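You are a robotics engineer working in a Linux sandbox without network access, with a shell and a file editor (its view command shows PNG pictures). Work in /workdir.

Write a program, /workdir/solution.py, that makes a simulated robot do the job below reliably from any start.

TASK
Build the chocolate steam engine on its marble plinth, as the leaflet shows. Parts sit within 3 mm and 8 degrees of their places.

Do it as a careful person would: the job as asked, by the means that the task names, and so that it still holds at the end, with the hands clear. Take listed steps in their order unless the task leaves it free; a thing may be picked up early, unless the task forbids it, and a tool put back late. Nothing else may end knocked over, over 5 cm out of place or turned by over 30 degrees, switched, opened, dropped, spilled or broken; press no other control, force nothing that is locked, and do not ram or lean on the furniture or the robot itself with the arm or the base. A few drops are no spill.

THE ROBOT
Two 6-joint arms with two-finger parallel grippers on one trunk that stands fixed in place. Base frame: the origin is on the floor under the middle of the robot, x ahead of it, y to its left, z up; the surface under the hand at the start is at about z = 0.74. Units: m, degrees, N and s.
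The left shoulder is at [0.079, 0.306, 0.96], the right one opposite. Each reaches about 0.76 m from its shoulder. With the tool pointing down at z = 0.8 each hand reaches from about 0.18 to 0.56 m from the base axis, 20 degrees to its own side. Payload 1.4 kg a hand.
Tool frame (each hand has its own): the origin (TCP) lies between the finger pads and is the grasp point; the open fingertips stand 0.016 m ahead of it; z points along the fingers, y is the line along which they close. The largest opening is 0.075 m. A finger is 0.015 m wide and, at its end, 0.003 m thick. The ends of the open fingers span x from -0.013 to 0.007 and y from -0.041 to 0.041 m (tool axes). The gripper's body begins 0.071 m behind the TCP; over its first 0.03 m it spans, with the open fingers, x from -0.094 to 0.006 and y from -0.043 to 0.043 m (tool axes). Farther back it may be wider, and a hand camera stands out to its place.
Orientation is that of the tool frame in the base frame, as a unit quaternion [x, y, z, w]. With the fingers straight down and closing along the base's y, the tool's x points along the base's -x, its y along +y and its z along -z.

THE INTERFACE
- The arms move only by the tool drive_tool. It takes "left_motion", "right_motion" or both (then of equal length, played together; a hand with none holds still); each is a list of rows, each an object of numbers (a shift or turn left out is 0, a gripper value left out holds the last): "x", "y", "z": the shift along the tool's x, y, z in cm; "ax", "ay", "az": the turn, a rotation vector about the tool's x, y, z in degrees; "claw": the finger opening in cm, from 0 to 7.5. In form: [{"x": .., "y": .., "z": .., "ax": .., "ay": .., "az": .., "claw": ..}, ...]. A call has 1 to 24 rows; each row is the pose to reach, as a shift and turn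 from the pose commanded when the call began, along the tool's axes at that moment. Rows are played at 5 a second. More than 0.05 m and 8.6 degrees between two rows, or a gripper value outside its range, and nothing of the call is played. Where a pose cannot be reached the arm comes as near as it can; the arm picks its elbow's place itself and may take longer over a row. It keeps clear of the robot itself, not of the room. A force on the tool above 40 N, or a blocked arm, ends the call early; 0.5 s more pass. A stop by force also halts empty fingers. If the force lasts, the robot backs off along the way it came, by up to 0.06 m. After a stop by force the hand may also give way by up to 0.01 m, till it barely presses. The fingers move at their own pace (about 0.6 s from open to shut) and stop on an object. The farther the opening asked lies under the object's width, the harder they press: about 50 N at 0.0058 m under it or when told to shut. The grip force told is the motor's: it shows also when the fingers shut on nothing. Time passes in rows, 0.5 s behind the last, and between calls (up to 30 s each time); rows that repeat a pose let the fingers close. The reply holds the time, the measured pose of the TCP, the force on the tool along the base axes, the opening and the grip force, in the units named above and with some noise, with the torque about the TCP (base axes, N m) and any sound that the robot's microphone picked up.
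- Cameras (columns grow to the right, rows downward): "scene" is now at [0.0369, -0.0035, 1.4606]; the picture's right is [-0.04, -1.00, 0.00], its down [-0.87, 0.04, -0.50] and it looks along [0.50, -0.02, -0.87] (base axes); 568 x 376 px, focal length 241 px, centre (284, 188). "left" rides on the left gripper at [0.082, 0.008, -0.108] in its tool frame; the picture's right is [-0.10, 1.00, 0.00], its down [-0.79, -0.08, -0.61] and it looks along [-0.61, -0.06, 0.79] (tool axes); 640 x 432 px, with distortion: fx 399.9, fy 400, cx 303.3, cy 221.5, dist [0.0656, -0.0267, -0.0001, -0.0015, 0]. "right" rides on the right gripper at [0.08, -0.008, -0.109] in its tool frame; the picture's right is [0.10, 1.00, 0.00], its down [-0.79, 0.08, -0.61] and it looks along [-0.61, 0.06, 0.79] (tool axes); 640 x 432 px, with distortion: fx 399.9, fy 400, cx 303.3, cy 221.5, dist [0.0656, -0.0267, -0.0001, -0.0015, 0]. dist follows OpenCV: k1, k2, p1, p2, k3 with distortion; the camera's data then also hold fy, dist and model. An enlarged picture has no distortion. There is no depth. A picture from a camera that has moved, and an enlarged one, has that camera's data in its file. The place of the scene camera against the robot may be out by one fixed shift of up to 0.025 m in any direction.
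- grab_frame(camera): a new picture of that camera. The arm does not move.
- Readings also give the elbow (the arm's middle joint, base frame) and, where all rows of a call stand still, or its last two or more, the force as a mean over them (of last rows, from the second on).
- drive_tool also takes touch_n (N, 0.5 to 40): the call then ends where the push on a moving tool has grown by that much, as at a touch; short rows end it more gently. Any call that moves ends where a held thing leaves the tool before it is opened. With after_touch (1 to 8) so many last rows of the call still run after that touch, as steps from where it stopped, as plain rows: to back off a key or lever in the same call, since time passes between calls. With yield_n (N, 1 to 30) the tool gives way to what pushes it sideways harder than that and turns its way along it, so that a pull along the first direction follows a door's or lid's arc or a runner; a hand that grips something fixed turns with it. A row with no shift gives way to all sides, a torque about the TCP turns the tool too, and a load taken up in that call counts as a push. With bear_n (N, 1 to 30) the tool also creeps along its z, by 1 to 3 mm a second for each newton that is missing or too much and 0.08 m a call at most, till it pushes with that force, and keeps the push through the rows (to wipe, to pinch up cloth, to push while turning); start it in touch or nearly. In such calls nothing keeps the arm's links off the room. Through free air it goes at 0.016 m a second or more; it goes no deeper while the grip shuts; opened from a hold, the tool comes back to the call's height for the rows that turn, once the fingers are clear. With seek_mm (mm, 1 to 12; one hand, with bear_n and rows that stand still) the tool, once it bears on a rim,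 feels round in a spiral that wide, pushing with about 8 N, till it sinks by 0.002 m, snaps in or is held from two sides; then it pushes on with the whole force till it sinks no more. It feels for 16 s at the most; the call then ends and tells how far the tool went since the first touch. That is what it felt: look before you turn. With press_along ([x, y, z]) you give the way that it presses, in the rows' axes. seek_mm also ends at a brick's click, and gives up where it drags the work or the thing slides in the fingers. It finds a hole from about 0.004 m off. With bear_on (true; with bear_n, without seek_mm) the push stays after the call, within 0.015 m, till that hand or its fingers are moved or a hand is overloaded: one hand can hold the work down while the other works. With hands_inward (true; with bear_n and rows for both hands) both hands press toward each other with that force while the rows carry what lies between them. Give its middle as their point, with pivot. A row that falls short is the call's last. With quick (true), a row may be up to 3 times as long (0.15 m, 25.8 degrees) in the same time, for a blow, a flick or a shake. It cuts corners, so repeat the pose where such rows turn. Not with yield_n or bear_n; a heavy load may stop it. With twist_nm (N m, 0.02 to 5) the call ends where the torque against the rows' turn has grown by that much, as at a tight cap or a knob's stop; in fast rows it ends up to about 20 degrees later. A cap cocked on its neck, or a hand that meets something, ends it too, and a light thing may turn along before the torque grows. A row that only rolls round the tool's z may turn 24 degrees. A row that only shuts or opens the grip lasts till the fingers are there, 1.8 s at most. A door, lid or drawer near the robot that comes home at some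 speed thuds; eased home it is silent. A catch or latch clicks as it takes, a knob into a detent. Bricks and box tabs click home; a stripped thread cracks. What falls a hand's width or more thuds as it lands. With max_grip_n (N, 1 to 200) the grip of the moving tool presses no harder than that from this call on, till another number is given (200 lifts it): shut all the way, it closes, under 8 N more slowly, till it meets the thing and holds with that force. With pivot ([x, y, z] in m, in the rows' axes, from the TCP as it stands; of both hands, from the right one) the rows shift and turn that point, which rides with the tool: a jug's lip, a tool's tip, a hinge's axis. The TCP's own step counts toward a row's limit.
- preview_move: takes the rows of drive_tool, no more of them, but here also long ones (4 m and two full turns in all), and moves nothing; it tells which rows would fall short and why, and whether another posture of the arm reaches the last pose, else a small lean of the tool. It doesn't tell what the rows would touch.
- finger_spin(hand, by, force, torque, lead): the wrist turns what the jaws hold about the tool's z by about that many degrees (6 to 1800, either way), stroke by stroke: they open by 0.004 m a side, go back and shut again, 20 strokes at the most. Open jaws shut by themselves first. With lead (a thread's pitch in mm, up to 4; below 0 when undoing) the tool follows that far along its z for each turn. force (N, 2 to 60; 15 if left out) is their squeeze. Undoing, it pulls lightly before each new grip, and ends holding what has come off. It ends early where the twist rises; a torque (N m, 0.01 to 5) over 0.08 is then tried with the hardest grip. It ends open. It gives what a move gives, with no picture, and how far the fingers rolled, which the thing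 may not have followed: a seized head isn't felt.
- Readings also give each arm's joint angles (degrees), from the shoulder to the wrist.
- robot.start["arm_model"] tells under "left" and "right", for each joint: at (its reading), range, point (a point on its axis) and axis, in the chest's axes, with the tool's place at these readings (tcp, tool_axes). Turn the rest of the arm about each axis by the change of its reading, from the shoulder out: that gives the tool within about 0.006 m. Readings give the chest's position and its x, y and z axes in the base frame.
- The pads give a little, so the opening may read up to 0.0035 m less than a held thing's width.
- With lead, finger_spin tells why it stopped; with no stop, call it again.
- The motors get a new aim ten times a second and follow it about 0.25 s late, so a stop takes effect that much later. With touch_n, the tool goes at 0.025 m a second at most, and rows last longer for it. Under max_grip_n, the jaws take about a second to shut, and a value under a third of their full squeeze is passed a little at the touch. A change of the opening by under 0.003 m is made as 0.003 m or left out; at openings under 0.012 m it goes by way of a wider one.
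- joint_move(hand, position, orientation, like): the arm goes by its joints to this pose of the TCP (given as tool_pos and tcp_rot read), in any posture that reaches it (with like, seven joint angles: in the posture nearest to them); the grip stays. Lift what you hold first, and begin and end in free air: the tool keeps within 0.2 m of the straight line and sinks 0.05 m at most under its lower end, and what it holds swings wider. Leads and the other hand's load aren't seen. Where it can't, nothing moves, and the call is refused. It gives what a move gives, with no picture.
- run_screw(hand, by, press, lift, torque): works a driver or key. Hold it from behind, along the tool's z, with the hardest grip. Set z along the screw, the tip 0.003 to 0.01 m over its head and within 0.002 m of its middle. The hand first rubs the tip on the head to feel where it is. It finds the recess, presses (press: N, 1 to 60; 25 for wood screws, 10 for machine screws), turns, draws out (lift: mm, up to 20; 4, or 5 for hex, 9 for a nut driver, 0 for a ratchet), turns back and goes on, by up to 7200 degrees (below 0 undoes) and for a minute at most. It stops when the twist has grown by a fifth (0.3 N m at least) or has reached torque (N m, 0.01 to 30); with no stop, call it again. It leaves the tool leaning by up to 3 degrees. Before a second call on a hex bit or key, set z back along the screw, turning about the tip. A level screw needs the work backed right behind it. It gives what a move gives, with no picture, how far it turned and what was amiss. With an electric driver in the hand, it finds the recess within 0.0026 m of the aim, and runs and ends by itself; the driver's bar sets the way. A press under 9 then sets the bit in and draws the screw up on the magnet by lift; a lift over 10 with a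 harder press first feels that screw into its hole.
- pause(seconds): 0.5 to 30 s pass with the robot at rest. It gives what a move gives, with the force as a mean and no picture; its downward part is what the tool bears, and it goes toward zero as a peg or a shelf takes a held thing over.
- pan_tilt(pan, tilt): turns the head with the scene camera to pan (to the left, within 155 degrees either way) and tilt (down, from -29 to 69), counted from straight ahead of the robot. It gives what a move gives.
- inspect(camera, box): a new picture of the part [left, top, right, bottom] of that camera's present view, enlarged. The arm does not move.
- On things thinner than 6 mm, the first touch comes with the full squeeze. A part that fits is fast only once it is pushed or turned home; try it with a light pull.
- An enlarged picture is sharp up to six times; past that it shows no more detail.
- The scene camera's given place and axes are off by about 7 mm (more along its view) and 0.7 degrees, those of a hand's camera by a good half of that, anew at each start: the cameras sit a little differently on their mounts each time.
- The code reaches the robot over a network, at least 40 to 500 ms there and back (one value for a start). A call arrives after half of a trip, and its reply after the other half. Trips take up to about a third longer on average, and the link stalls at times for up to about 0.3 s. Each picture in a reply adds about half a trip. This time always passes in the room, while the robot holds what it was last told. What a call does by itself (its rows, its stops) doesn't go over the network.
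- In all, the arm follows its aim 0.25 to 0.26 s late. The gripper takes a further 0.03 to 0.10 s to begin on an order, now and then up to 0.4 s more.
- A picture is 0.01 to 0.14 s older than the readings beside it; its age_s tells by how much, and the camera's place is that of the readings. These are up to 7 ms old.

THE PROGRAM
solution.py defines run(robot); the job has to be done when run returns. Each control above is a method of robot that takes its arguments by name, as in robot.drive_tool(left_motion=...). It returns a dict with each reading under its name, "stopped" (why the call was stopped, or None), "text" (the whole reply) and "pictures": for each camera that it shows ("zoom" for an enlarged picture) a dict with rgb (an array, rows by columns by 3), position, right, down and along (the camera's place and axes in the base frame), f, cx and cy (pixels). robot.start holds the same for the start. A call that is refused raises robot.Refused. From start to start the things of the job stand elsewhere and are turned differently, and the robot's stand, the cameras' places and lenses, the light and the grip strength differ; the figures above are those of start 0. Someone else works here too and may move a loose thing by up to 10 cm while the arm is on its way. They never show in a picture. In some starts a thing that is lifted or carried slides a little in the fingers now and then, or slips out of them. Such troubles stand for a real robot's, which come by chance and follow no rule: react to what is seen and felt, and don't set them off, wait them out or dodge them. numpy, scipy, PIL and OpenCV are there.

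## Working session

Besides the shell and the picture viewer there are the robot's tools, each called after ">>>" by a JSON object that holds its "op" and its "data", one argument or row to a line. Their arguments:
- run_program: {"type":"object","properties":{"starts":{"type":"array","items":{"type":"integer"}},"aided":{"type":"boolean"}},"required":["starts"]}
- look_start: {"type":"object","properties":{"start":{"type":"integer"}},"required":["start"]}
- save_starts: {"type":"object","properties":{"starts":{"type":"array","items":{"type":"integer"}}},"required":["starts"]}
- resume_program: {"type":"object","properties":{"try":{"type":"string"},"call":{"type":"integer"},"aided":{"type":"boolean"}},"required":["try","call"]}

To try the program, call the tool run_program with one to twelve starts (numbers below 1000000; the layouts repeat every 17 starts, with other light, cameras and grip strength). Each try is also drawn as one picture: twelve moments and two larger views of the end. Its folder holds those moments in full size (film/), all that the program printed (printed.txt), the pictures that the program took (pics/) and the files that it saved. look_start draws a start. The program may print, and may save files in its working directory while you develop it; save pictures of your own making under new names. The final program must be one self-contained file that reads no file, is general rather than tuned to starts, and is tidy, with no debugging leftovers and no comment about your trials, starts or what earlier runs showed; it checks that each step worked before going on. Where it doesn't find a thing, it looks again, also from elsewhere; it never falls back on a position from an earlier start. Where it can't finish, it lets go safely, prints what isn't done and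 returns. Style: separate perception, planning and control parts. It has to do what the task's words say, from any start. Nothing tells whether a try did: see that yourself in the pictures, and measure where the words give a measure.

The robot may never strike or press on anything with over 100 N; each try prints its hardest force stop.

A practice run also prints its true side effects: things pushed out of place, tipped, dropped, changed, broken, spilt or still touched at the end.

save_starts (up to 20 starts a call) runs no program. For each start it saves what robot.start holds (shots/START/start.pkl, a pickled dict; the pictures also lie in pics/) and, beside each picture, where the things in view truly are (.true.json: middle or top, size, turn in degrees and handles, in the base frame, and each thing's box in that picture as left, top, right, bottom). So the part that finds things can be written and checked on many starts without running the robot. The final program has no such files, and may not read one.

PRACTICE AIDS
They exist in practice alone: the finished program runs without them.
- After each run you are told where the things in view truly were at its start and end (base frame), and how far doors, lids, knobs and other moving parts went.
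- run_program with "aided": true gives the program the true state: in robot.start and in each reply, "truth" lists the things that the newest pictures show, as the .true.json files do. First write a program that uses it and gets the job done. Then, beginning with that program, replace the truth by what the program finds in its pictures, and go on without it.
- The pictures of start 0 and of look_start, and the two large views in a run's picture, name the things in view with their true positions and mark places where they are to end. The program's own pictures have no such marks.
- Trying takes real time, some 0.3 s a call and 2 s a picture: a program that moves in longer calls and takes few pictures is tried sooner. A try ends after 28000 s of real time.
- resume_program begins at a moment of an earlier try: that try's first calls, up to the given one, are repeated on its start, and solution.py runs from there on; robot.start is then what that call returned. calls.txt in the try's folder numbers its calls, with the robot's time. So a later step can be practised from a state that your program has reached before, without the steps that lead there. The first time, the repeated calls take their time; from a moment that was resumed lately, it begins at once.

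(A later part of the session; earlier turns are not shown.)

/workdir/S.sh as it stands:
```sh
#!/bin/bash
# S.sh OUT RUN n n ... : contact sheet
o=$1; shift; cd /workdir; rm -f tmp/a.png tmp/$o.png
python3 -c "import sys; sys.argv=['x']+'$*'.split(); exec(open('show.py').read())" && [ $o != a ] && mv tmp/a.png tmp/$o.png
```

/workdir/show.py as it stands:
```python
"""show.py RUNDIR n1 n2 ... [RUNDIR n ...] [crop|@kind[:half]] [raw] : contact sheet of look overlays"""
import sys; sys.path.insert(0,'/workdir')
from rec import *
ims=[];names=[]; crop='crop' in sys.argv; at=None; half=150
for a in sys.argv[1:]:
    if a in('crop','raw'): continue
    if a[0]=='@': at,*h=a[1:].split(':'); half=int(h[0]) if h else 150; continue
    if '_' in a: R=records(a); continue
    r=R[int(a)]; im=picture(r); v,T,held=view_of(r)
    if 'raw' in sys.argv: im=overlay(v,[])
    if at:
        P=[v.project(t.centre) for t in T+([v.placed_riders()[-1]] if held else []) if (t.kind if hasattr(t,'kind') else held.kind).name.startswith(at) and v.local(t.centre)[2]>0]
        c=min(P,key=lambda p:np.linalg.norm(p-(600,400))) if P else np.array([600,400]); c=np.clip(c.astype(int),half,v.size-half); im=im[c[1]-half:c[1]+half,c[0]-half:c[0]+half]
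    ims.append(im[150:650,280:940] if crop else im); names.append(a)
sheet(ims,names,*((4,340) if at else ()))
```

```bash
cd /workdir; ./S.sh b 064_start128 176 177 179 180 181 183; awk -F'[][]' '$2+0>=1135 && $2+0<=1260' runs/064_start128/log.txt | cut -c1-170 | grep -vE "verdict|travel" | head -80
```

```text
[1135] look208 d=2.2mm 0.3deg sup 0.69 truf:0.07/76 roof:0.00/156 
[1139] look209 d=1.4mm 0.3deg sup 0.81 bunk:0.02/37 truf:0.04/26 
[1143] look210 d=1.2mm 0.1deg sup 0.86  
[1147] look211 d=1.4mm 0.3deg sup 0.76 truf:0.34/69 roof:0.00/100 
[1147] identified truffle [-1.1 -1.3 -2.6] 14.5 views 4
[1147] PLAN truffle (448,160,820) 88v yaw-99 -> None 54s
[1147] TROUBLE the truffle is out of reach
[1148] line miss [-0.4 0. -0.1] 0.3 F=[-1. 1. -1.]
[1157] ENGINE moved 0.0
[1157] FORGOT ['roof']
[1157] SURVEY212 missing ['roof']
[1157] INSPECT
[1161] look213 d=1.1mm 0.2deg sup 0.87 bunk:0.22/82 truf:0.09/26 
[1164] look214 d=0.1mm 0.0deg sup 0.87 bunk:0.24/83 truf:0.09/26 
[1169] look215 d=2.2mm 0.2deg sup 0.81 bunk:0.11/51 truf:0.27/35 truf:0.32/32 
[1174] look216 d=1.2mm 0.4deg sup 0.88 roof:0.00/64 
[1177] look217 d=0.1mm 0.0deg sup 0.89 roof:0.00/62 
[1181] look218 d=0.5mm 0.4deg sup 0.79 roof:0.03/71 
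[1181] SEATED True lamp [0.4 -0.1 0.] 0.0
[1184] look219 d=0.1mm 0.1deg sup 0.82 roof:0.01/99 
[1188] look220 d=0.6mm 0.3deg sup 0.67 boar:0.05/72 funn:0.32/32 roof:0.00/189 
[1193] look221 d=2.1mm 0.4deg sup 0.65 foot:0.37/38 bunk:0.31/163 funn:0.37/54 roof:0.00/180 
[1198] look222 d=2.4mm 0.3deg sup 0.66 boar:0.29/170 cab:0.55/151 roof:0.00/101 
[1198] SEATED True truffle [1.5 1.2 0.3] 0.3
[1198] STRAIGHTEN truffle [2.1 1.3 -0.] 2.5
[1203] look223 d=0.9mm 0.3deg sup 0.66 bunk:0.39/72 truf:0.33/55 truf:0.16/82 roof:0.00/138 
[1207] look224 d=1.9mm 0.3deg sup 0.77 roof:0.00/163 
[1207] SLIDE truffle left cost 5.3 w20+10 (478,182,852) 0v yaw-159
[1213] look225 d=1.1mm 0.5deg sup 0.55 bunk:0.29/87 truf:0.31/104 truf:0.20/65 roof:0.00/149 
[1215] line miss [-12.5 2.2 -6.3] 3.2 F=[2. 0. 1.]
[1219] TROUBLE the left arm doesn't get where it should
[1221] line miss [10. -2.7 2.9] 2.4 F=[-0. 1. -0.]
[1231] ENGINE moved 0.0
[1231] FORGOT ['roof']
[1231] SURVEY226 missing ['roof']
[1231] INSPECT
[1235] look227 d=1.4mm 0.4deg sup 0.79 cab:0.53/161 truf:0.22/61 
[1238] look228 d=0.2mm 0.1deg sup 0.80 cab:0.51/168 truf:0.25/62 
[1242] look229 d=0.4mm 0.3deg sup 0.76 boar:0.25/97 
[1245] look230 d=0.1mm 0.0deg sup 0.76 boar:0.16/99 
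[1249] look231 d=0.9mm 0.3deg sup 0.86 cab:0.40/95 roof:0.01/31 
[1252] look232 d=0.1mm 0.0deg sup 0.89 roof:0.00/31 
[1256] look233 d=1.8mm 0.3deg sup 0.79 truf:0.37/39 truf:0.14/49 roof:0.00/94 
[1260] look234 d=1.7mm 0.2deg sup 0.62 boar:0.24/214 bunk:0.34/140 truf:0.25/69 
[1260] SEATED False cab [-4.8 -0.1 2.8] 7.5
[1260] TROUBLE the cab doesn't sit in its place
```

View /workdir/tmp/b.png

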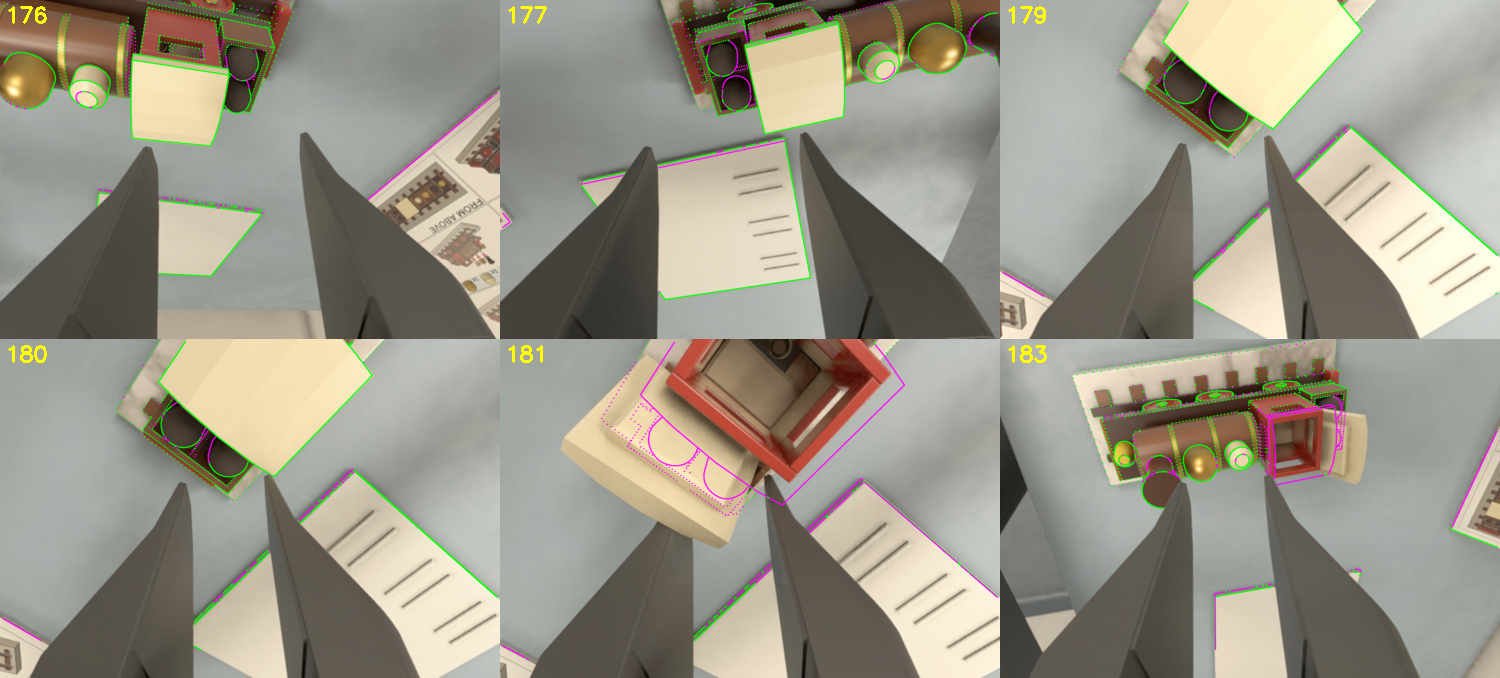

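```bash
cd /workdir; cat src/56_scene.py
```

```text
# ======================================================================================
# Perception: keeping track of the things and of the arms' true poses
# ======================================================================================

NEAR_REACHES = 4 * MM, 2 * MM, 1.2 * MM
PLACE_MM, PLACE_DEG = 2.6, 7
SEATED_SPREAD = spread_of((0.5 * MM, 0.5 * MM, 0.3 * MM), (0.3 * DEG, 0.3 * DEG, 0.7 * DEG))
SEATED_TURN = np.array([0.5, 0.5, 2.5]) * DEG


def levelled(T, z):
    return pose(turn_between(T[:3, 2], Z) @ T[:3, :3], [T[0, 3], T[1, 3], z])


def without_each(items, others):
    """The items, less one for each of the others."""
    items = list(items)
    for other in others:
        if other in items:
            items.remove(other)
    return items


class Scene:
    """The things known to lie on the table or to sit on the engine, and the bounds of the room that the arms have."""

    def __init__(self):
        self.things, self.bounds = [], [TRUNK]

    @property
    def obstacles(self):
        return self.things + self.bounds

    @property
    def boards(self):
        return [t for t in self.things if t.kind is BOARD]

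    def first(self, kind):
        return next((t for t in self.things if t.kind is kind), None)

    def loose(self, kind=None):
        return [t for t in self.things if t.kind in PARTS and t.seat is None and kind in (None, t.kind)]

    def occupant(self, seat):
        return next((t for t in self.things if t.seat is seat), None)

    def engine(self):
        return [self.first(PLINTH)] + [t for t in self.things if t.seat]

    def without(self, thing):
        return [t for t in self.things if t is not thing]

    def missing(self, kinds):
        return without_each(kinds, [thing.kind for thing in self.things])

    def seat_pose(self, seat):
        return self.first(seat.carrier).pose @ shift(np.array(seat.place) * MM)

    def true_place(self, seat):
        """Where a seat would be if no part under it had used any of its play."""
        carrier = self.first(seat.carrier)
        under = carrier.kind.nearest_twin(self.true_place(carrier.seat), carrier.pose) if carrier.seat else carrier.pose
        return under @ shift(np.array(seat.place) * MM)

    def best_place(self, seat):
        """A seat's pose, shifted half way to its true place as far as it has play to spare."""
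        T, spare = self.seat_pose(seat), np.subtract(seat.play, CLOSE_PLAY) * MM
        return T @ shift(np.clip((inv(T) @ self.true_place(seat))[:3, 3] / 2, -spare, spare))

    def drift(self, thing):
        """The level shift by which a seated part is aside from its true place."""
        return (thing.pose - self.true_place(thing.seat))[:3, 3] * (1, 1, 0)

    def aside(self, thing):
        """How far a seated part is aside from its place, on the plinth or on its own carrier, whichever is more."""
        return max(np.linalg.norm(self.drift(thing)), np.linalg.norm((thing.pose - self.seat_pose(thing.seat))[:2, 3]))

    def reseat(self):
        """Keep the seated parts level in their seats, and within the play that these leave them."""
        for thing in filter(None, map(self.occupant, SEATS)):
            T, play = self.seat_pose(thing.seat), np.array(thing.seat.play) * MM
            R = thing.kind.nearest_twin(T, thing.pose)[:3, :3]
            turn = np.clip(rotvec(thing.pose[:3, :3] @ R.T), -SEATED_TURN, SEATED_TURN)
            thing.pose = pose(rot(turn) @ R, apply(T, np.clip((inv(T) @ thing.pose)[:3, 3], -play, play)))

    def ground(self):
        """Keep the round parts that stand on the table at its height: they are too small for their size to tell it."""
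        for thing in self.loose():
            height = thing.pose[2, 3] - floor_height(thing.pose[:3, 3], self.boards)
            if thing.shape.spin_axis is not None and thing.pose[2, 2] > 0.98 and abs(height) < 3.5 * MM:
                thing.pose = shift(-height * Z) @ thing.pose

    def is_covered(self, thing):
        """Whether a part of a later step sits on this seated one."""
        return any(t.seat and (t.seat.carrier is thing.kind or (thing.kind, t.kind) == (WHEELSET, FOOTPLATE))
                   for t in self.things)

    def in_line_with_engine(self, thing, eye):
        """Whether what seems, from there, to be this thing on the table might as well lie on top of the engine."""
        top, sight = max(t.corners[:, 2].max() for t in self.engine()) + 30 * MM, np.linspace(thing.centre, eye, 100)
        return floor_height(sight[sight[:, 2] < top], [self.first(PLINTH)]).max(initial=0) > TABLE_Z

    def open_seats(self):
        """The empty seats of the first step that isn't done."""
        return next(filter(None, ([seat for seat in step if not self.occupant(seat)] for step in STEPS)), [])

    def seats_near(self, thing):
        """The open seats for a loose part that it lies on or beside, the nearest first."""
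        gaps = {s: pose_gap(thing.pose, self.seat_pose(s))[0] for s in self.open_seats() if s.kind is thing.kind}
        return sorted((seat for seat in gaps if gaps[seat] < 25 * MM), key=gaps.get)

    def add(self, thing):
        """Take a thing in. The plinth is what all else is measured from, so it has next to no spread."""
        across = (0.25 if thing.kind is PLINTH else 2) * MM
        thing.spread = resting_spread(thing, across, across / thing.shape.radius, tilt=2 * DEG)
        self.things.append(thing)

    def search(self, view, kinds, aloft=False, propped=False, doubt=0.0):
        """Add those of the missing things that the view shows."""
        for kind in self.missing(kinds):
            thing = Finder(view, kind, self.things, not aloft, aloft, propped).find(doubt=doubt)
            if thing:
                self.add(thing)

    def search_engine(self, view):
        """Add those missing parts that the view shows on the engine: on the guides of their seats, or anywhere."""
        for seat in self.open_seats():
            if seat.kind in self.missing(PARTS):
                perched = Body(moved(self.seat_pose(seat), (seat.entry - 3) * MM * Z), seat.kind.shape)
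                finder = Finder(view, seat.kind, self.things, aloft=True, level=perched.corners[:, 2].min())
                if thing := finder.find(spots=[view.project(perched.centre)]):
                    self.add(thing)
        self.search(view, PARTS, aloft=True)

    def fence(self, view):
        """Put walls along both ends of the table, as anything may stand beyond them."""
        across = view.at_height(8 * np.argwhere(table_outline(view, 8))[:, ::-1] + 4, TABLE_Z)[:, 1] / MM
        beyond = [mirrored(s, np.max(s * across, initial=550) + 30, 3000) for s in BOTH]
        self.bounds = [TRUNK] + [Body(np.eye(4), Shape([block((0, 1000), y, (0, 1600), GREY)])) for y in beyond]

    def relocate_engine(self, view):
        """Follow the plinth, and what sits on it, if it has been moved; tells how far that was."""
        engine, plinth = self.engine(), self.first(PLINTH)
        kind = Kind("engine", merged_shape(engine), ONCE, [-Z], [], enough_support=0.45)
        finder = Finder(view, kind, self.boards, True)
        found = finder.find(rival=Thing(plinth.pose, kind.shape, kind=kind))
        distance = np.linalg.norm(found.corners - apply(plinth.pose, kind.shape.corners), axis=1).max() if found else 0
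        if distance < 2.5 * MM:
            return 0.0
        change = found.pose @ inv(plinth.pose)
        for thing in engine:
            thing.pose = change @ thing.pose
        return distance

    def forget_unseen(self, view):
        """Drop the things on the table that the view doesn't show where they are believed to be."""
        for thing in [t for t in self.things if t not in self.engine() and not is_aloft(t)]:
            twin = thing.at(thing.pose, resting_spread(thing, 2 * MM, 3 * DEG))
            if locate_body(view, twin, self.without(thing), [twin.pose], 4 * MM)[0] < thing.kind.enough_support:
                self.things.remove(thing)

    def level(self, view):
        """Correct the camera's height and tilt till the fixtures, as it sees them, lie flat on the table."""
        self.things = [t for t in self.things if t.kind is not LEAFLET]
        guesses = [(t, t.pose) for t in self.things]
        for thing in self.things:
            thing.pose = levelled(thing.pose, TABLE_Z)
            thing.spread = resting_spread(thing, 50 * MM, 10 * DEG)
        Fit(view, self.things, self.things, [view.camera] + self.things, guesses)
        fixtures, self.things = self.things, []
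        for thing in fixtures:
            self.add(thing)
        self.search(view, FIXTURES)


def locate_camera(view, things, doubtful=None):
    """Fit a hand camera, and within their spreads the things it shows, but for a doubtful one; gives the fit."""
    shown = [t for t in things if view.may_show(t)]
    marks = [t for t in shown if t.kind is not LEAFLET and t is not doubtful]
    if not marks:
        return None
    centre = min((t.centre for t in marks), key=lambda c: np.linalg.norm(view.project(c) - view.middle))
    distance = max(view.local(centre)[2], 0.1)
    sd = np.sqrt(np.diag(view.camera.spread))
    window = 6 * MM + 3 * np.hypot(sd[:2], distance * sd[4:2:-1]).max()
    reaches = np.geomspace(np.clip(0.3 * window, 4 * MM, 10 * MM), 1.2 * MM, 4 if window > 25 * MM else 3)
    rated = []
    for change in (inv(colour_shift(view, marks, distance, window)), np.eye(4)):
        fit = Fit(view, shown, marks, [view.camera] + marks, [(view.camera, change @ view.camera.pose)], reaches)
        rated.append((fit.overall_support(marks)[0], fit))
        fit.undo(fit.slots)
        if rated[-1][0] > 0.82:
            break
    fit = max(rated, key=lambda entry: entry[0])[1]
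    fit.redo()
    return fit


def locate_body(view, body, others, guesses, window=10 * MM):
    """Fit one body, from the best of these poses or, if there is a window, of places that far beside them.

    Gives the share of its edges that the picture confirms, and their number.
    """
    prior, shown = body.pose, [t for t in others if t is not body and view.may_show(t)] + [body]
    results = []
    for guess, slide in itertools.product(guesses, (False, True) if window else (False,)):
        if slide:
            guess = colour_shift(view, [Body(guess, body.shape)], view.local(body.centre)[2], window) @ guess
        fit = Fit(view, shown, [body], [body], [(body, guess)], NEAR_REACHES[0 if window else 1:])
        share, count = fit.support(body)
        results.append((share - 0.03 * len(results) ** 0.5 - fit.strain() / 200, share, count, body.pose))
        body.pose = prior
        if results[-1][0] > 0.8 or (count < FEW_EDGES and len(results) == 1):
            break
    _, share, count, body.pose = max(results, key=lambda result: result[0])
    return share, count


def triangulate(views, thing, others):
    """Refine a part's pose from several views together, where no floor under it tells how far off it is."""
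    for _ in range(3):
        thing.spread = spread_seen_from(shift(-thing.shape.centre), spread_of(3 * MM, 15 * DEG))
        for view in views:
            shown = [t for t in others if view.may_show(t)] + [thing]
            thing.spread = 4 * Fit(view, shown, [thing], [thing], reaches=NEAR_REACHES).spread(thing)
    thing.spread = spread_seen_from(shift(-thing.shape.centre), spread_of(0.7 * MM, 2 * DEG))


def borne_out(view, thing, others):
    """How well another picture bears out a guess at a part's pose, as a factor of about 1 at best."""
    twin = thing.at(thing.pose, level_spread(thing.pose, 2 * MM, 1.5 * MM, 3 * DEG, 5 * DEG))
    fit = Fit(view, [t for t in others if view.may_show(t)] + [twin], [twin], [twin], reaches=NEAR_REACHES, strict=True)
    return max(credit(fit, twin), 0.3) if fit.support(twin)[1] >= FEW_EDGES else 0.7


def seems_absent(view, thing, others, share):
    """Whether neither the colours nor the edges, of which that share was found, bear a thing out."""
    return share + presence(view, thing, others) < 0.7


def in_line_with_twin(view, thing, others):
    """Whether another part of that kind is just behind or before it in the picture, and may pass for it."""
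    sight, twins = unit(thing.centre - view.eye), [t for t in others if t.kind is thing.kind]
    return any(np.linalg.norm(np.cross(twin.centre - thing.centre, sight)) < thing.shape.radius for twin in twins)


def judge_seating(view, scene, thing, seat):
    """How surely a picture shows a part in its seat (up to 1) or not there (below 0), and its pose if it shows that."""
    place, others = thing.kind.nearest_twin(scene.seat_pose(seat), thing.pose), scene.without(thing)
    home = thing.at(place, level_spread(place, 1.2 * MM, 0.3 * MM, 0.7 * DEG, 1.5 * DEG))
    share, count = locate_body(view, home, others, [place], 0)
    if count < FEW_EDGES:
        return 0.0, None
    if share < 0.85 and not in_line_with_twin(view, home, others):
        astray = thing.at(place, level_spread(place, 3 * MM, 4 * MM, 6 * DEG, 6 * DEG))
        better = locate_body(view, astray, others, [moved(place, height * MM * Z) for height in (0, 4, 9)])[0]
        if better > max(share + 0.15, 0.6):
            home, share = astray, better
    if seems_absent(view, home, others, share):
        return -0.5, None
    if share < 0.55:
        return 0.1, None
    if way_up_is_right(view, home, others) < 0:
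        return -0.5, home.pose @ OVERTURNED
    offset, angle = thing.kind.misfit(home.pose, place)
    aside = np.linalg.norm(offset[:2]) / max(PLACE_MM, max(seat.play) + 1)
    if np.hypot(aside, max(offset[2], 0) / PLACE_MM) > MM or angle > max(PLACE_DEG * DEG, 3 * MM / thing.shape.radius):
        return -0.5, home.pose
    return min((share - 0.5) / 0.35, count / (2 * FEW_EDGES), 1), home.pose


@dataclass(eq=False)
class Held(Thing):
    """A part in the hand, given in the tool frame.

    anchor is the pose in which it was last found to have settled; width is what it measures there unsqueezed.
    """
    anchor: np.ndarray = None
    width: float = 0.0
    measured: bool = False


def locate_held(view, held, mount, others):
    """Fit the part in the hand, which mostly stays as it was taken but may slide down or swing between the pads."""
    tool, to_part = view.camera.pose @ inv(mount), shift(-PAD) @ held.anchor
    swing = 2 * DEG if held.shape.spin_axis is not None else 5 * DEG
    steady = spread_of(0.5 * MM, 1 * DEG)
    loose = spread_of((0.9 * MM, 0.6 * MM, 0.9 * MM), (1.5 * DEG, swing, 1.5 * DEG))
    loose[:3, :3] += np.outer(*[2.5 * MM * tool[2, :3] * (1, 0, 1)] * 2)
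    stays, slid = [held.at(tool @ held.anchor, spread_seen_from(to_part, spread)) for spread in (steady, loose)]
    view.riders, riders = view.riders[:-1], view.riders
    share, count = locate_body(view, stays, others, [stays.pose], 0)
    if count >= FEW_EDGES:
        if share > 0.55:
            held.pose = inv(tool) @ stays.pose
        if share < 0.85 or not held.measured or pose_gap(held.pose, held.anchor)[0] > 1.2 * MM:
            swings = shift(PAD) @ pose(rot(np.array([0, -12, 12, -25, 25])[:, None] * DEG * Y)) @ shift(-PAD)
            better, count = locate_body(view, slid, others, tool @ swings @ held.anchor)
            for slip in (10 * MM, 20 * MM, 30 * MM):
                if max(share, better) < 0.6:
                    far = held.at(tool @ moved(held.anchor, -slip * unit(tool[2, :3] * (1, 0, 1))), 4 * slid.spread)
                    result = locate_body(view, far, others, tool @ swings @ inv(tool) @ far.pose)
                    if result[0] > 0.7 and result[1] >= 2 * FEW_EDGES:
                        (better, count), slid = result, far
            moves = not held.measured or pose_gap(tool @ held.anchor, slid.pose)[0] > 1.5 * MM
            if count >= FEW_EDGES and better > max(0.55, share + (-0.03 if moves else 0.1)):
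                held.pose = held.anchor = inv(tool) @ slid.pose
                held.measured = True
    view.riders = riders


def measure_mount(view, gap):
    """The hand camera's pose in the tool frame, from where it sees the open fingers; None if it doesn't."""
    tips, roots = [Body(np.eye(4), shape) for shape in finger_shapes(gap)]
    camera = view.camera
    camera.spread = spread_of((3 * MM, 3 * MM, 5 * MM), 0.3 * DEG)
    guess = inv(colour_shift(view, [tips], 0.13, 12 * MM)) @ camera.pose
    fit = Fit(view, [tips, roots], [tips], [camera], [(camera, guess)], np.geomspace(6 * MM, 1.2 * MM, 4))
    return camera.pose if fit.support(tips)[0] > 0.7 else None


class ArmModel:
    """Learns from the hand camera how the tool's true pose differs from the one the joint readings give.

    Its state: joint offsets, the joints' sag under load, shift and tilt of the arm's base, and a
    remainder at the tool that fades as the arm moves on.
    """
    OFFSETS, SAG, SHIFT, TILT, REST = np.split(np.arange(21), [6, 10, 13, 15])
    DOUBT = np.r_[[2 * DEG] * 6, np.array([3, 3, 8, 8]) * DEG, 15 * MM, 15 * MM, 3 * MM, [0.3 * DEG] * 2,
                  [1.5 * MM] * 3, [0.3 * DEG] * 3]

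    def __init__(self, side):
        self.side, self.mount, self.mount_measured = side, nominal_mount(side), False
        self.state, self.covariance = np.zeros(21), np.diag(self.DOUBT ** 2)
        self.last_q = np.zeros(6)

    def _fading(self, q):
        return np.exp(-np.linalg.norm(q - self.last_q, axis=-1, keepdims=True) / 0.8)

    def _tool(self, q, state):
        points, T = arm_chain(self.side, q)
        across = np.stack([-np.sin(q[..., 0]), np.cos(q[..., 0]), 0 * q[..., 0]], -1)
        axes = np.stack([across] * 3 + [unit(np.cross(points[..., 3, :] - points[..., 2, :], across))], -2)
        levers = np.sum(np.cross(T[..., None, :3, 3] - points, -Z) * axes, -1)
        bent = q + state[self.OFFSETS]
        bent[..., 1:5] += levers * state[self.SAG]
        base = ARM_BASE[self.side]
        moved = pose(rot([*state[self.TILT], 0]), base + state[self.SHIFT]) @ shift(-base)
        return moved @ forward(self.side, bent) @ step_pose(state[self.REST] * self._fading(q))

    def tool(self, q):
        """The true tool poses at these joint readings."""
        return self._tool(q, self.state)

    def joints(self, T, rounds=2):
        """The joint readings at which the tool truly has these poses, and the room left to their limits."""
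        q, room = inverse(self.side, T)
        for _ in range(rounds):
            q, room = inverse(self.side, T @ inv(self.tool(q)) @ forward(self.side, q))
        return q, room

    def camera(self, q):
        """Take note that the arm has moved to q; gives its camera, with the spread of what is known of it."""
        keep = np.ones(21)
        keep[self.REST] = min(self._fading(q)[0], 0.98)
        self.state[self.REST] *= self._fading(q)
        self.covariance = self.covariance * np.outer(keep, keep) + np.diag((1 - keep ** 2) * self.DOUBT ** 2)
        self.last_q = q
        expected = self.tool(q) @ self.mount
        nudged = np.array([self._tool(q, self.state + nudge) @ self.mount for nudge in 1e-4 * np.eye(21)])
        self.slopes = pose_step(inv(expected) @ nudged).T / 1e-4
        return Body(expected, None, self.slopes @ self.covariance @ self.slopes.T)

    def shake(self, doubt):
        """Allow for the scene having shifted against the arm by about that much."""
        self.covariance[self.SHIFT[:2], self.SHIFT[:2]] += doubt ** 2

    def nearest_joints(self, T, point):
        """Joint readings within the limits that put a point of the tool where T has it, turned as alike as can be."""
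        def miss(q):
            tool = self.tool(q)
            return np.r_[(apply(tool, point) - apply(T, point)) / MM, pose_step(inv(T) @ tool)[3:] / (2 * DEG)]

        q = self.joints(T)[0]
        low, high = joint_limits(1.5 * DEG)
        if (q > low).all() and (q < high).all():
            return q
        return least_squares(miss, within_limits(q, 2 * DEG), bounds=(low, high), x_scale=DEG, max_nfev=12).x

    def learn(self, camera, spread):
        """Take in where a picture showed that camera to be."""
        gain = self.covariance @ self.slopes.T @ np.linalg.inv(camera.spread)
        self.covariance -= gain @ (camera.spread - spread) @ gain.T
        for _ in range(3):
            self.state += gain @ pose_step(inv(self.tool(self.last_q) @ self.mount) @ camera.pose)
```

```bash
cd /workdir; cat src/60_grasping.py
```

```text
# ======================================================================================
# Planning: grasps, and chains of them from where a part lies to its seat
# ======================================================================================

HOVER, LIFT, MOST_DROP, ROLLING_ROOM = 45 * MM, 35 * MM, 6 * MM, 210 * MM
SPARE_TO_TAKE, SPARE_TO_LEAVE = 10 * MM, 5 * MM
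WIDEST, PAD = 75 * MM, 8 * MM * Z
JAW_STEP, JAW_LEAD, MOST_SQUEEZE = 3 * MM, 1.35 * MM, 2.2 * MM
PAD_DEPTHS = (13, 0.6), (9, 0.2), (4, 0.0), (-2, 0.0)  # where the pads press, in mm ahead of the TCP, and the cost
REGRASP_COST, FAILURE_COST, BLIND_COST = 4.0, 3.0, 3.5
TO_CAMERA = nominal_mount("left")[:3, 3] * (1, 0, 1)
LINE_OF_SIGHT = np.column_stack([np.linspace(0.2, 0.85, 14)[:, None] * TO_CAMERA, np.zeros(14)])


def clearance(poses, balls, bodies, far, table=True):
    """For each pose, the least distance (at most far) of the balls that ride on it from the bodies and the table."""
    points = apply(poses, balls[:, :3])
    room = np.minimum(points[..., 2] - TABLE_Z - balls[:, 3] if table else np.full(points.shape[:-1], far), far)
    limit = np.broadcast_to(far + balls[:, 3], room.shape).ravel()
    flat = points.reshape(-1, 3)
    low, high = flat.min(0) - limit.max(), flat.max(0) + limit.max()
    for body in bodies:
        corners = body.corners
        if (corners.max(0) > low).all() and (corners.min(0) < high).all():
            distance = body.shape.distance(apply(inv(body.pose), flat), limit)
            room = np.minimum(room, distance.reshape(room.shape) - balls[:, 3])
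    return room.min(-1)


def part_balls(shape):
    points = shape.surface_points(max(5 * MM, shape.radius / 9))
    return np.column_stack([points, np.zeros(len(points))])


def way_out(tools):
    """The direction in which open fingers come to a part and leave it."""
    return unit(Z - tools[..., :3, 2])


def moved(T, by):
    return shift(by) @ T


def drawn_back(tools, distance):
    return moved(tools, distance * way_out(tools))


@dataclass(eq=False)
class Grasp:
    """The tool's pose in the part's frame; risk is the cost of its coming off if that pose is missed.

    askew is how the part turns, in the tool frame, as the fingers close.
    """
    tool: np.ndarray
    width: float
    cost: float = 0.0
    risk: float = 0.0
    askew: np.ndarray = field(default_factory=lambda: np.eye(4))
    spare: float = SPARE_TO_TAKE

    @property
    def opening(self):
        """The jaws shut in steps; from this opening one of them ends just far enough into a soft part to hold it."""
        return min(self.width + JAW_LEAD + JAW_STEP * round((self.spare - JAW_LEAD) / JAW_STEP), WIDEST)


def overlap(shape, point, axis, width, tools):
    """By how much each of these tool poses may be missed before a pad is off the face that it is to press."""
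    ways = turns_about(Y, 24)[:, :3, 2].T
    pad = np.array([(x, 0, z) for z, *ends in FINGER[:5, :3] for x in ends]) * MM
    margins = []
    for side in BOTH:
        contact = point + side * axis * width / 2
        apart = {p: np.maximum(p.low - contact, contact - p.high).max(initial=0) for p in shape.pieces}
        pieces = [p for p in apart if apart[p] < min(apart.values()) + 8 * MM]
        heights = [side * (piece.corners - contact) @ axis for piece in pieces]
        face = np.vstack([piece.corners[height > -0.7 * MM] for piece, height in zip(pieces, heights)])
        margins.append((pad @ ways).max(0) - (apply(inv(tools), face) @ ways).min(1))
    return np.min(margins, (0, 2))


@functools.cache
def grasps_of(kind, step):
    """All ways, step apart, to pinch a part so that only the pads touch it."""
    grasps = []
    for point, axis, width, cost in kind.pinches:
        point, width, across = np.array(point) * MM, width * MM, unit(np.cross(axis, Z if abs(axis[2]) < 0.7 else Y))
        square = np.stack([across, axis, np.cross(across, axis)], 1)
        around = rot(np.arange(0, 2 * np.pi - 1e-6, step)[:, None] * axis) @ square
        for depth, shallow in PAD_DEPTHS:
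            tools = pose(around, point) @ shift(np.array([0.3 * (13 - depth) - 1, 0, -depth]) * MM)
            tools = tools[clearance(tools, hand_balls(width), [Body(np.eye(4), kind.shape)], 1 * MM, False) > -0.8 * MM]
            if len(tools):
                risks = 3 * np.maximum(1 - overlap(kind.shape, point, axis, width, tools) / (12 * MM), 0) ** 2
                grasps += [Grasp(tool, width, cost + shallow, risk) for tool, risk in zip(tools, risks)]
    return grasps


def heights_above_table(tools, openings):
    """A quick estimate of how high the fingertips, and the hand's body with its camera, are."""
    up, height = tools[..., 2, :3], tools[..., 2, 3] - TABLE_Z
    tips = np.array([(3.5, 0, 15.5), (-6, 0, 13), (-18, 0, 0), (6, 0, 12)]) * MM
    bulk = np.array([(x, s * y, z) for x, y, z in ((-95, 45, -62), (6, 45, -62), (98, 18, -110)) for s in BOTH]) * MM
    return height + (up @ tips.T).min(-1) - np.abs(up[..., 1]) * openings / 2, height + (up @ bulk.T).min(-1)


def stakes(T):
    """How much more a failed grasp counts where the part might be pushed out of reach."""
    out = min(np.linalg.norm((T[:3, 3] - base)[:2]) for base in ARM_BASE.values())
    return np.interp(out, (0.56, 0.68), (1, 6))


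def hazard(risks, bulk_heights, room):
    """What may spoil the taking of a part: little overlap, the camera close to the table, the arm at its limits."""
    return risks + 1.5 * np.maximum(1 - bulk_heights / (12 * MM), 0) ** 2 + np.maximum(1 - room / (10 * DEG), 0) ** 2


def reaching_grasps(T, kind, models, most=400):
    """For a part at the edge of reach: the best pinches in fine steps, which may also come at it askew."""
    grasps = grasps_of(kind, 3 * DEG)
    turns = np.array([(a, 0, b) for a in range(-30, 31, 10) for b in range(-30, 31, 10) if np.hypot(a, b) < 33]) * DEG
    askew, angles = shift(PAD) @ pose(rot(turns)) @ shift(-PAD), np.linalg.norm(turns, axis=1)
    square = T @ kind.symmetries[:, None] @ np.array([g.tool for g in grasps])
    outward = np.max([square[..., :3, 2] @ unit((T[:3, 3] - base) * (1, 1, 0)) for base in ARM_BASE.values()], 0)
    s, g = np.nonzero((square[..., 2, 2] < -0.1) & (outward > 0.3))
    tools = square[s, g, None] @ askew
    widths, costs, risks = np.array([(grasp.width, grasp.cost, grasp.risk) for grasp in grasps]).T[..., None]
    spares, risks = SPARE_TO_TAKE + 0.7 * np.minimum(widths, 40 * MM) * angles, risks + (angles / (25 * DEG)) ** 2
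    tips, bulk = heights_above_table(tools, (widths + spares)[g])
    k, a = np.nonzero((tips > 1 * MM) & (bulk > 1 * MM))
    room = np.max([m.joints(tools[k, a], 1)[1] for m in models], 0)
    best = np.full(spares.shape, np.inf)
    np.minimum.at(best, (g[k], a), np.where(room > 2 * DEG, hazard(risks[g[k], a], bulk[k, a], room), np.inf))
    chosen = np.argsort(stakes(T) * best + costs, axis=None)[:min(most, np.isfinite(best).sum())]
    return [Grasp(grasps[k].tool, grasps[k].width, grasps[k].cost, risks[k, a], askew[a], spares[k, a])
            for k, a in zip(*np.unravel_index(chosen, best.shape))]


def crowding(room, wanted, least):
    return np.where(room > least, ((wanted - room) / (2.5 * MM)) ** 2, np.inf)


class Station:
    """A pose at which the part is taken or left, with the cost of each arm, grasp and symmetry there.

    The costs begin as low estimates; check works out the real ones of those that matter.
    """

    def __init__(self, planner, T, fee=0.0, seat=None, source=False):
        self.planner, self.pose, self.fee, self.seat, self.source = planner, T, fee, seat, source
        self.frames = planner.taking if source else planner.holding
        self.openings = planner.openings if source else planner.widths + SPARE_TO_LEAVE
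        self.least_height = -0.5 * MM if source or seat else -MOST_DROP
        self.cost = np.full((len(SIDES), len(self.frames), len(planner.kind.symmetries)), np.inf, np.float32)
        self.checked = np.zeros(self.cost.shape, bool)
        g, s = np.nonzero(self.frames[:, :3, 2] @ (T @ planner.kind.symmetries)[:, 2, :3].T < -0.15)
        high = np.minimum(*heights_above_table(self.tools(g, s), self.openings[g])) > self.least_height - 1 * MM
        g, s = g[high], s[high]
        tools = self.tools(g, s)
        for arm, model in enumerate(planner.models):
            q, room = inverse(model.side, moved(tools, -model.state[model.SHIFT]))
            fine = (room > -8 * DEG) & (np.abs(q[:, 4]) < 75 * DEG)
            self.cost[arm, g[fine], s[fine]] = 0.9 * self.posture_costs(g, tools, q, room + 8 * DEG)[fine]
        self.best, self.batch = self.cost.min(-1), 12

    def onward(self):
        """The station at which a part that was left here is taken again."""
        return Station(self.planner, self.pose, source=True)

    def tools(self, g, s):
        return self.pose @ self.planner.kind.symmetries[s] @ self.frames[g]

    def posture_costs(self, g, tools, q, room):
        """Upright hands with room at all joints work best; over a seat the camera should see well what matters."""
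        tilt = np.arccos(np.clip(-tools[:, 2, 2], -1, 1))
        cost = (tilt / (45 * DEG)) ** 2 + (q[:, 4] / (55 * DEG)) ** 4 + 2 * np.maximum(1 - room / (15 * DEG), 0) ** 2
        if self.source:
            bulk = heights_above_table(tools, self.openings[g])[1]
            return cost + stakes(self.pose) * hazard(self.planner.risks[g], bulk, room)
        if self.seat:
            low_camera = np.maximum(self.seat.steep - tools[:, 2, :3] @ unit(TO_CAMERA), 0)
            uncentred = np.cross(tools[:, :3, 1], self.pose[:3, :3] @ self.seat.tight)
            return cost + 15 * low_camera ** 2 + 8 * np.sum(uncentred ** 2, 1)
        return cost

    def check(self, arm, priority):
        """Work out the real costs of the most promising unchecked choices of that arm."""
        order = np.where(self.checked[arm], np.inf, self.cost[arm] + priority[:, None])
        self.batch = min(2 * self.batch, 200)
        chosen = np.argsort(order, axis=None)[:self.batch]
        g, s = np.unravel_index(chosen[np.isfinite(order.ravel()[chosen])], order.shape)
        self.cost[arm, g, s] = np.maximum(self.real_costs(arm, g, self.tools(g, s)), self.cost[arm, g, s])
        self.checked[arm, g, s], self.best = True, self.cost.min(-1)

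    def real_costs(self, arm, g, tools):
        """What it costs that arm to come to these tool poses with these grasps, and to go away again."""
        planner, way = self.planner, way_out(tools)
        sweep = np.stack([moved(tools, by) for by in (0 * way, 0.2 * HOVER * way, 0.5 * HOVER * way, HOVER * way,
                                                      0.4 * LIFT * Z, LIFT * Z)])
        q, room = planner.models[arm].joints(sweep[[0, 3, 5]], 1)
        cost = self.posture_costs(g, tools, q[0], room.min(0)) + FAILURE_COST * planner.failures_near(arm, tools) ** 2
        sight = clearance(tools, LINE_OF_SIGHT, planner.obstacles, 6 * MM, False)
        cost += BLIND_COST * np.minimum(1 - sight / (6 * MM), 1)
        if self.seat:
            cost += np.maximum((STEADY_ELBOW - q[..., 2].min(0)) / (4.5 * DEG), 0) ** 2
        cost[(room.min(0) < 2 * DEG) | (np.abs(q[..., 4]).max(0) > 70 * DEG)] = np.inf
        sizes = np.round(np.column_stack([planner.widths[g], self.openings[g]]), 3)
        for width, opening in np.unique(sizes[np.isfinite(cost)], axis=0):
            these = np.flatnonzero((sizes == (width, opening)).all(1))
            shut, apart = hand_balls(width), hand_balls(opening)
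            for poses, balls, bodies, wanted, least in (
                    (sweep[:1], apart, planner.boards, 3 * MM, self.least_height),
                    (sweep[[0, 4, 5]], shut, planner.obstacles, 5 * MM, planner.least_room),
                    (sweep[:4], apart, [Body(self.pose, planner.kind.shape)], 1.5 * MM, -0.6 * MM),
                    (sweep[:4], apart, planner.obstacles, 3 * MM, -2.5 * MM if self.seat else 0)):
                these = these[np.isfinite(cost[these])]
                if len(these):
                    room = clearance(poses[:, these], balls, bodies, wanted, bodies is planner.boards).min(0)
                    cost[these] += crowding(room, wanted, least)
        return cost

    def choice(self, arm, g):
        """The best symmetry for that arm and grasp."""
        return int(self.cost[arm, g].argmin())


@dataclass(eq=False)
class Transfer:
    """One carry of a part: the arm, its grasp, the tool's pose to take it, and the part's pose where it is left."""
    side: str
    grasp: Grasp
    symmetry: np.ndarray
    goal: np.ndarray
    seat: Seat
    cost: float
    taking_cost: float

    def taking(self, thing):
        return thing.pose @ self.symmetry @ self.grasp.tool @ self.grasp.askew

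    def grip(self, thing, tool):
        """The part's pose in the tool frame once the fingers, closing at that pose, have squared and centred it."""
        planned = self.symmetry @ self.grasp.tool
        found = inv(tool) @ thing.pose @ planned
        squared = shift(PAD) @ pose(turn_between(found[:3, 1], Y)) @ shift(-PAD) @ found
        return moved(squared, -squared[1, 3] * Y) @ inv(planned)


class TransferPlanner:
    """Finds the cheapest chain of carries, by way of free places on the table, and gives the first of them."""

    def __init__(self, scene, models, thing, seats, failures=(), favoured=None, regrasps=0):
        self.scene, self.models, self.thing, self.kind, self.seats = scene, models, thing, thing.kind, seats
        self.boards = scene.boards
        self.obstacles = [t for t in scene.without(thing) if t.kind is not BOARD] + scene.bounds
        self.failures, self.regrasp_cost, self.least_room = failures, REGRASP_COST * (1 + regrasps), -0.3 * MM
        self.arm_fee = np.array([[0.0 if favoured in (None, side) else 0.4] for side in SIDES])
        corners, self.aloft = thing.corners, thing in scene.things and is_aloft(thing)
        self.sunk = max((floor_height(corners, self.boards) - corners[:, 2]).max(), 0) * Z

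    def failures_near(self, arm, tools):
        """How often this arm has failed at nearly each of these poses."""
        gaps = [pose_gap(tools, T) for side, T in self.failures if side == SIDES[arm]]
        return sum((distance < 8 * MM) & (angle < 20 * DEG) for distance, angle in gaps)

    def _use(self, grasps):
        self.grasps = grasps
        self.holding = np.array([g.tool for g in grasps])
        self.taking = np.array([g.tool @ g.askew for g in grasps])
        self.widths, self.openings = np.transpose([(g.width, g.opening) for g in grasps])
        self.fees, self.risks = np.transpose([(g.cost, g.risk) for g in grasps])

    def _grasps(self, step):
        """Pinches that many degrees apart; on the engine, where room is scarce, also with the jaws barely open."""
        grasps = grasps_of(self.kind, step * DEG)
        return grasps + [replace(g, cost=g.cost + 2, spare=SPARE_TO_LEAVE) for g in grasps if self.aloft]

    def _source(self):
        return Station(self, moved(self.thing.pose, self.sunk), source=True)

    def _seat_stations(self):
        return [Station(self, moved(self.scene.seat_pose(seat), height * MM * Z), (height / 5) ** 2, seat)
                for seat in self.seats for height in (0, *seat.slides)]

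    def _table_stations(self, rests):
        """For each pose of rest and each region of the table, the place farthest from other things and the edge."""
        balls = part_balls(self.kind.shape)
        boards, others = self.boards, self.obstacles
        x, y = np.meshgrid(np.linspace(0.29, 0.62, 12), np.linspace(-0.5, 0.5, 36))
        places = np.stack([x, y, 0 * x + TABLE_Z], -1).reshape(6, 6, 3, 4, 3).swapaxes(1, 2).reshape(18, 24, 3)
        places[..., 2] = floor_height(places, boards)
        stations = []
        for rest in rests:
            poses = moved(rest, places)
            outline = apply(poses, self.kind.shape.centre + 1.3 * (balls[::3, :3] - self.kind.shape.centre))
            flat = (floor_height(outline, boards) == places[..., 2:]).all(-1) & (outline[..., 0].min(-1) > 0.23)
            room = np.zeros(flat.shape)
            room[flat] = clearance(poses[flat], balls[::3], others, 50 * MM, False)
            fees = 2 * (1 - room / (50 * MM)) ** 2 + 0.5 * (places[..., 2] > TABLE_Z) + 2 * (rest[2, 2] < 0.9)
            fees += 1.5 * np.maximum((ROLLING_ROOM - places[..., 0] + NEAREST) / (130 * MM), 0) ** 2
            fees[room < 15 * MM] = np.inf
            stations += [Station(self, poses[region, k], fees[region, k] + self.regrasp_cost)
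                         for region, k in enumerate(fees.argmin(1)) if np.isfinite(fees[region, k])]
        return stations

    def _cheapest(self, start, stations, direct):
        """The cheapest chain by the present costs, as (station, arm, grasp, cost of the rest of the chain by grasp)."""
        best = np.array([station.best for station in stations])
        fees = np.array([station.fee for station in stations])[:, None, None]
        final = np.array([direct or station.seat is not None for station in stations])
        again = np.array([station.best if last else station.onward.best for station, last in zip(stations, final)])
        leaving = [np.where(final[:, None, None], best + fees, np.inf)]
        for _ in range(0 if final.all() else 3):
            onward = (again + self.fees + leaving[-1].min(0)).min((1, 2), keepdims=True)
            leaving.append(best + fees + np.where(final[:, None, None], 0, onward))
        chain, here, taking = [], None, start + self.arm_fee
        for options in reversed(leaving):
            total = taking + self.fees + options
            k, arm, g = np.unravel_index(total.argmin(), total.shape)
            chain.append((here, stations[k], arm, g, total[k, arm, g], (self.fees + options[k])[arm],
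                          (self.fees + taking)[arm]))
            if final[k]:
                break
            here, taking = stations[k].onward, again[k]
        return chain

    def _solve(self, source, start, stations, direct=False, most=np.inf):
        """The first carry of the cheapest chain, which ends at a seat or, if direct, at any of the stations."""
        for _ in range(300):
            chain = self._cheapest(source.best if source else start, stations, direct)
            if not chain[0][4] < most:
                return None
            unchecked = [(station, arm, priority) for origin, goal, arm, g, _, after, before in chain
                         for station, priority in ((origin or source, after), (goal, before))
                         if station and not station.checked[arm, g, station.choice(arm, g)]]
            if not unchecked:
                _, goal, arm, g, cost = chain[0][:5]
                symmetries = self.kind.symmetries
                return Transfer(SIDES[arm], self.grasps[g], symmetries[source.choice(arm, g) if source else 0],
                                goal.pose @ symmetries[goal.choice(arm, g)], goal.seat, float(cost),
                                float(source.best[arm, g]) if source else 0.0)
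            for station, arm, priority in unchecked:
                station.check(arm, priority)
        return None

    def allows(self, transfer):
        """Whether the part, as it lies now, can still be taken as that carry has it."""
        self._use([transfer.grasp])
        tool = moved(transfer.taking(self.thing), self.sunk)
        return self._source().real_costs(SIDES.index(transfer.side), [0], tool[None])[0] < transfer.cost + 1

    def plan(self, in_hand=None):
        """The first carry, or None. in_hand is the (side, grasp) that already holds the part.

        A part that has no seat yet, or is in the hand and has no way to one, is to be left on the table.
        """
        self.least_room = -1.5 * MM if in_hand else -0.3 * MM
        rests = list(self.kind.rests(self.kind.downs, 30 * DEG))
        stages = [(15, [], REGRASP_COST + 2), (15, rests[:1], 12), (5, rests[:1], 30), (15, rests, 25), (5, rests, 0)]
        plans = []
        for step, rests, good_enough in stages if self.seats else [(15, rests, 25)]:
            grasps = self._grasps(step)
            if in_hand:
                grasps = [in_hand[1]] + grasps
            elif (step < 15 or len(rests) > 1) and stakes(self.thing.pose) > 1:
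                grasps = grasps + reaching_grasps(moved(self.thing.pose, self.sunk), self.kind, self.models)
            self._use(grasps)
            source = None if in_hand else self._source()
            start = np.full((len(SIDES), len(grasps)), np.inf)
            if in_hand:
                start[SIDES.index(in_hand[0]), 0] = 0
            stations = self._seat_stations() + (self._table_stations(np.concatenate(rests)) if rests else [])
            plans += filter(None, [self._solve(source, start, stations, direct=not self.seats)])
            if plans and min(p.cost for p in plans) < good_enough:
                break
        if in_hand and not plans:
            return self._solve(None, start, stations, direct=True)
        return min(plans, key=lambda p: p.cost, default=None)

    def seating_cost(self, most):
        """The cost, but no more than most, of putting the part into its seat with the best of all grasps."""
        self._use(grasps_of(self.kind, 15 * DEG))
        transfer = self._solve(None, np.zeros((len(SIDES), len(self.grasps))), self._seat_stations(), most=most)
        return transfer.cost if transfer else most

    def plan_slide(self, poses, fees):
        """The best way to take hold of the thing and slide it to one of these poses, or None."""
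        self._use(self._grasps(15))
        return self._solve(self._source(), None, [Station(self, T, fee) for T, fee in zip(poses, fees)], direct=True)

    def plan_shift(self, by):
        """The best way to take hold of a seated part and shift it a little, if may be along the fingers' closing."""
        self._use(self._grasps(5))
        seat = replace(self.thing.seat, tight=0.6 * unit(by) @ self.thing.pose[:3, :3])
        return self._solve(self._source(), None, [Station(self, moved(self.thing.pose, by), seat=seat)], most=15)
```

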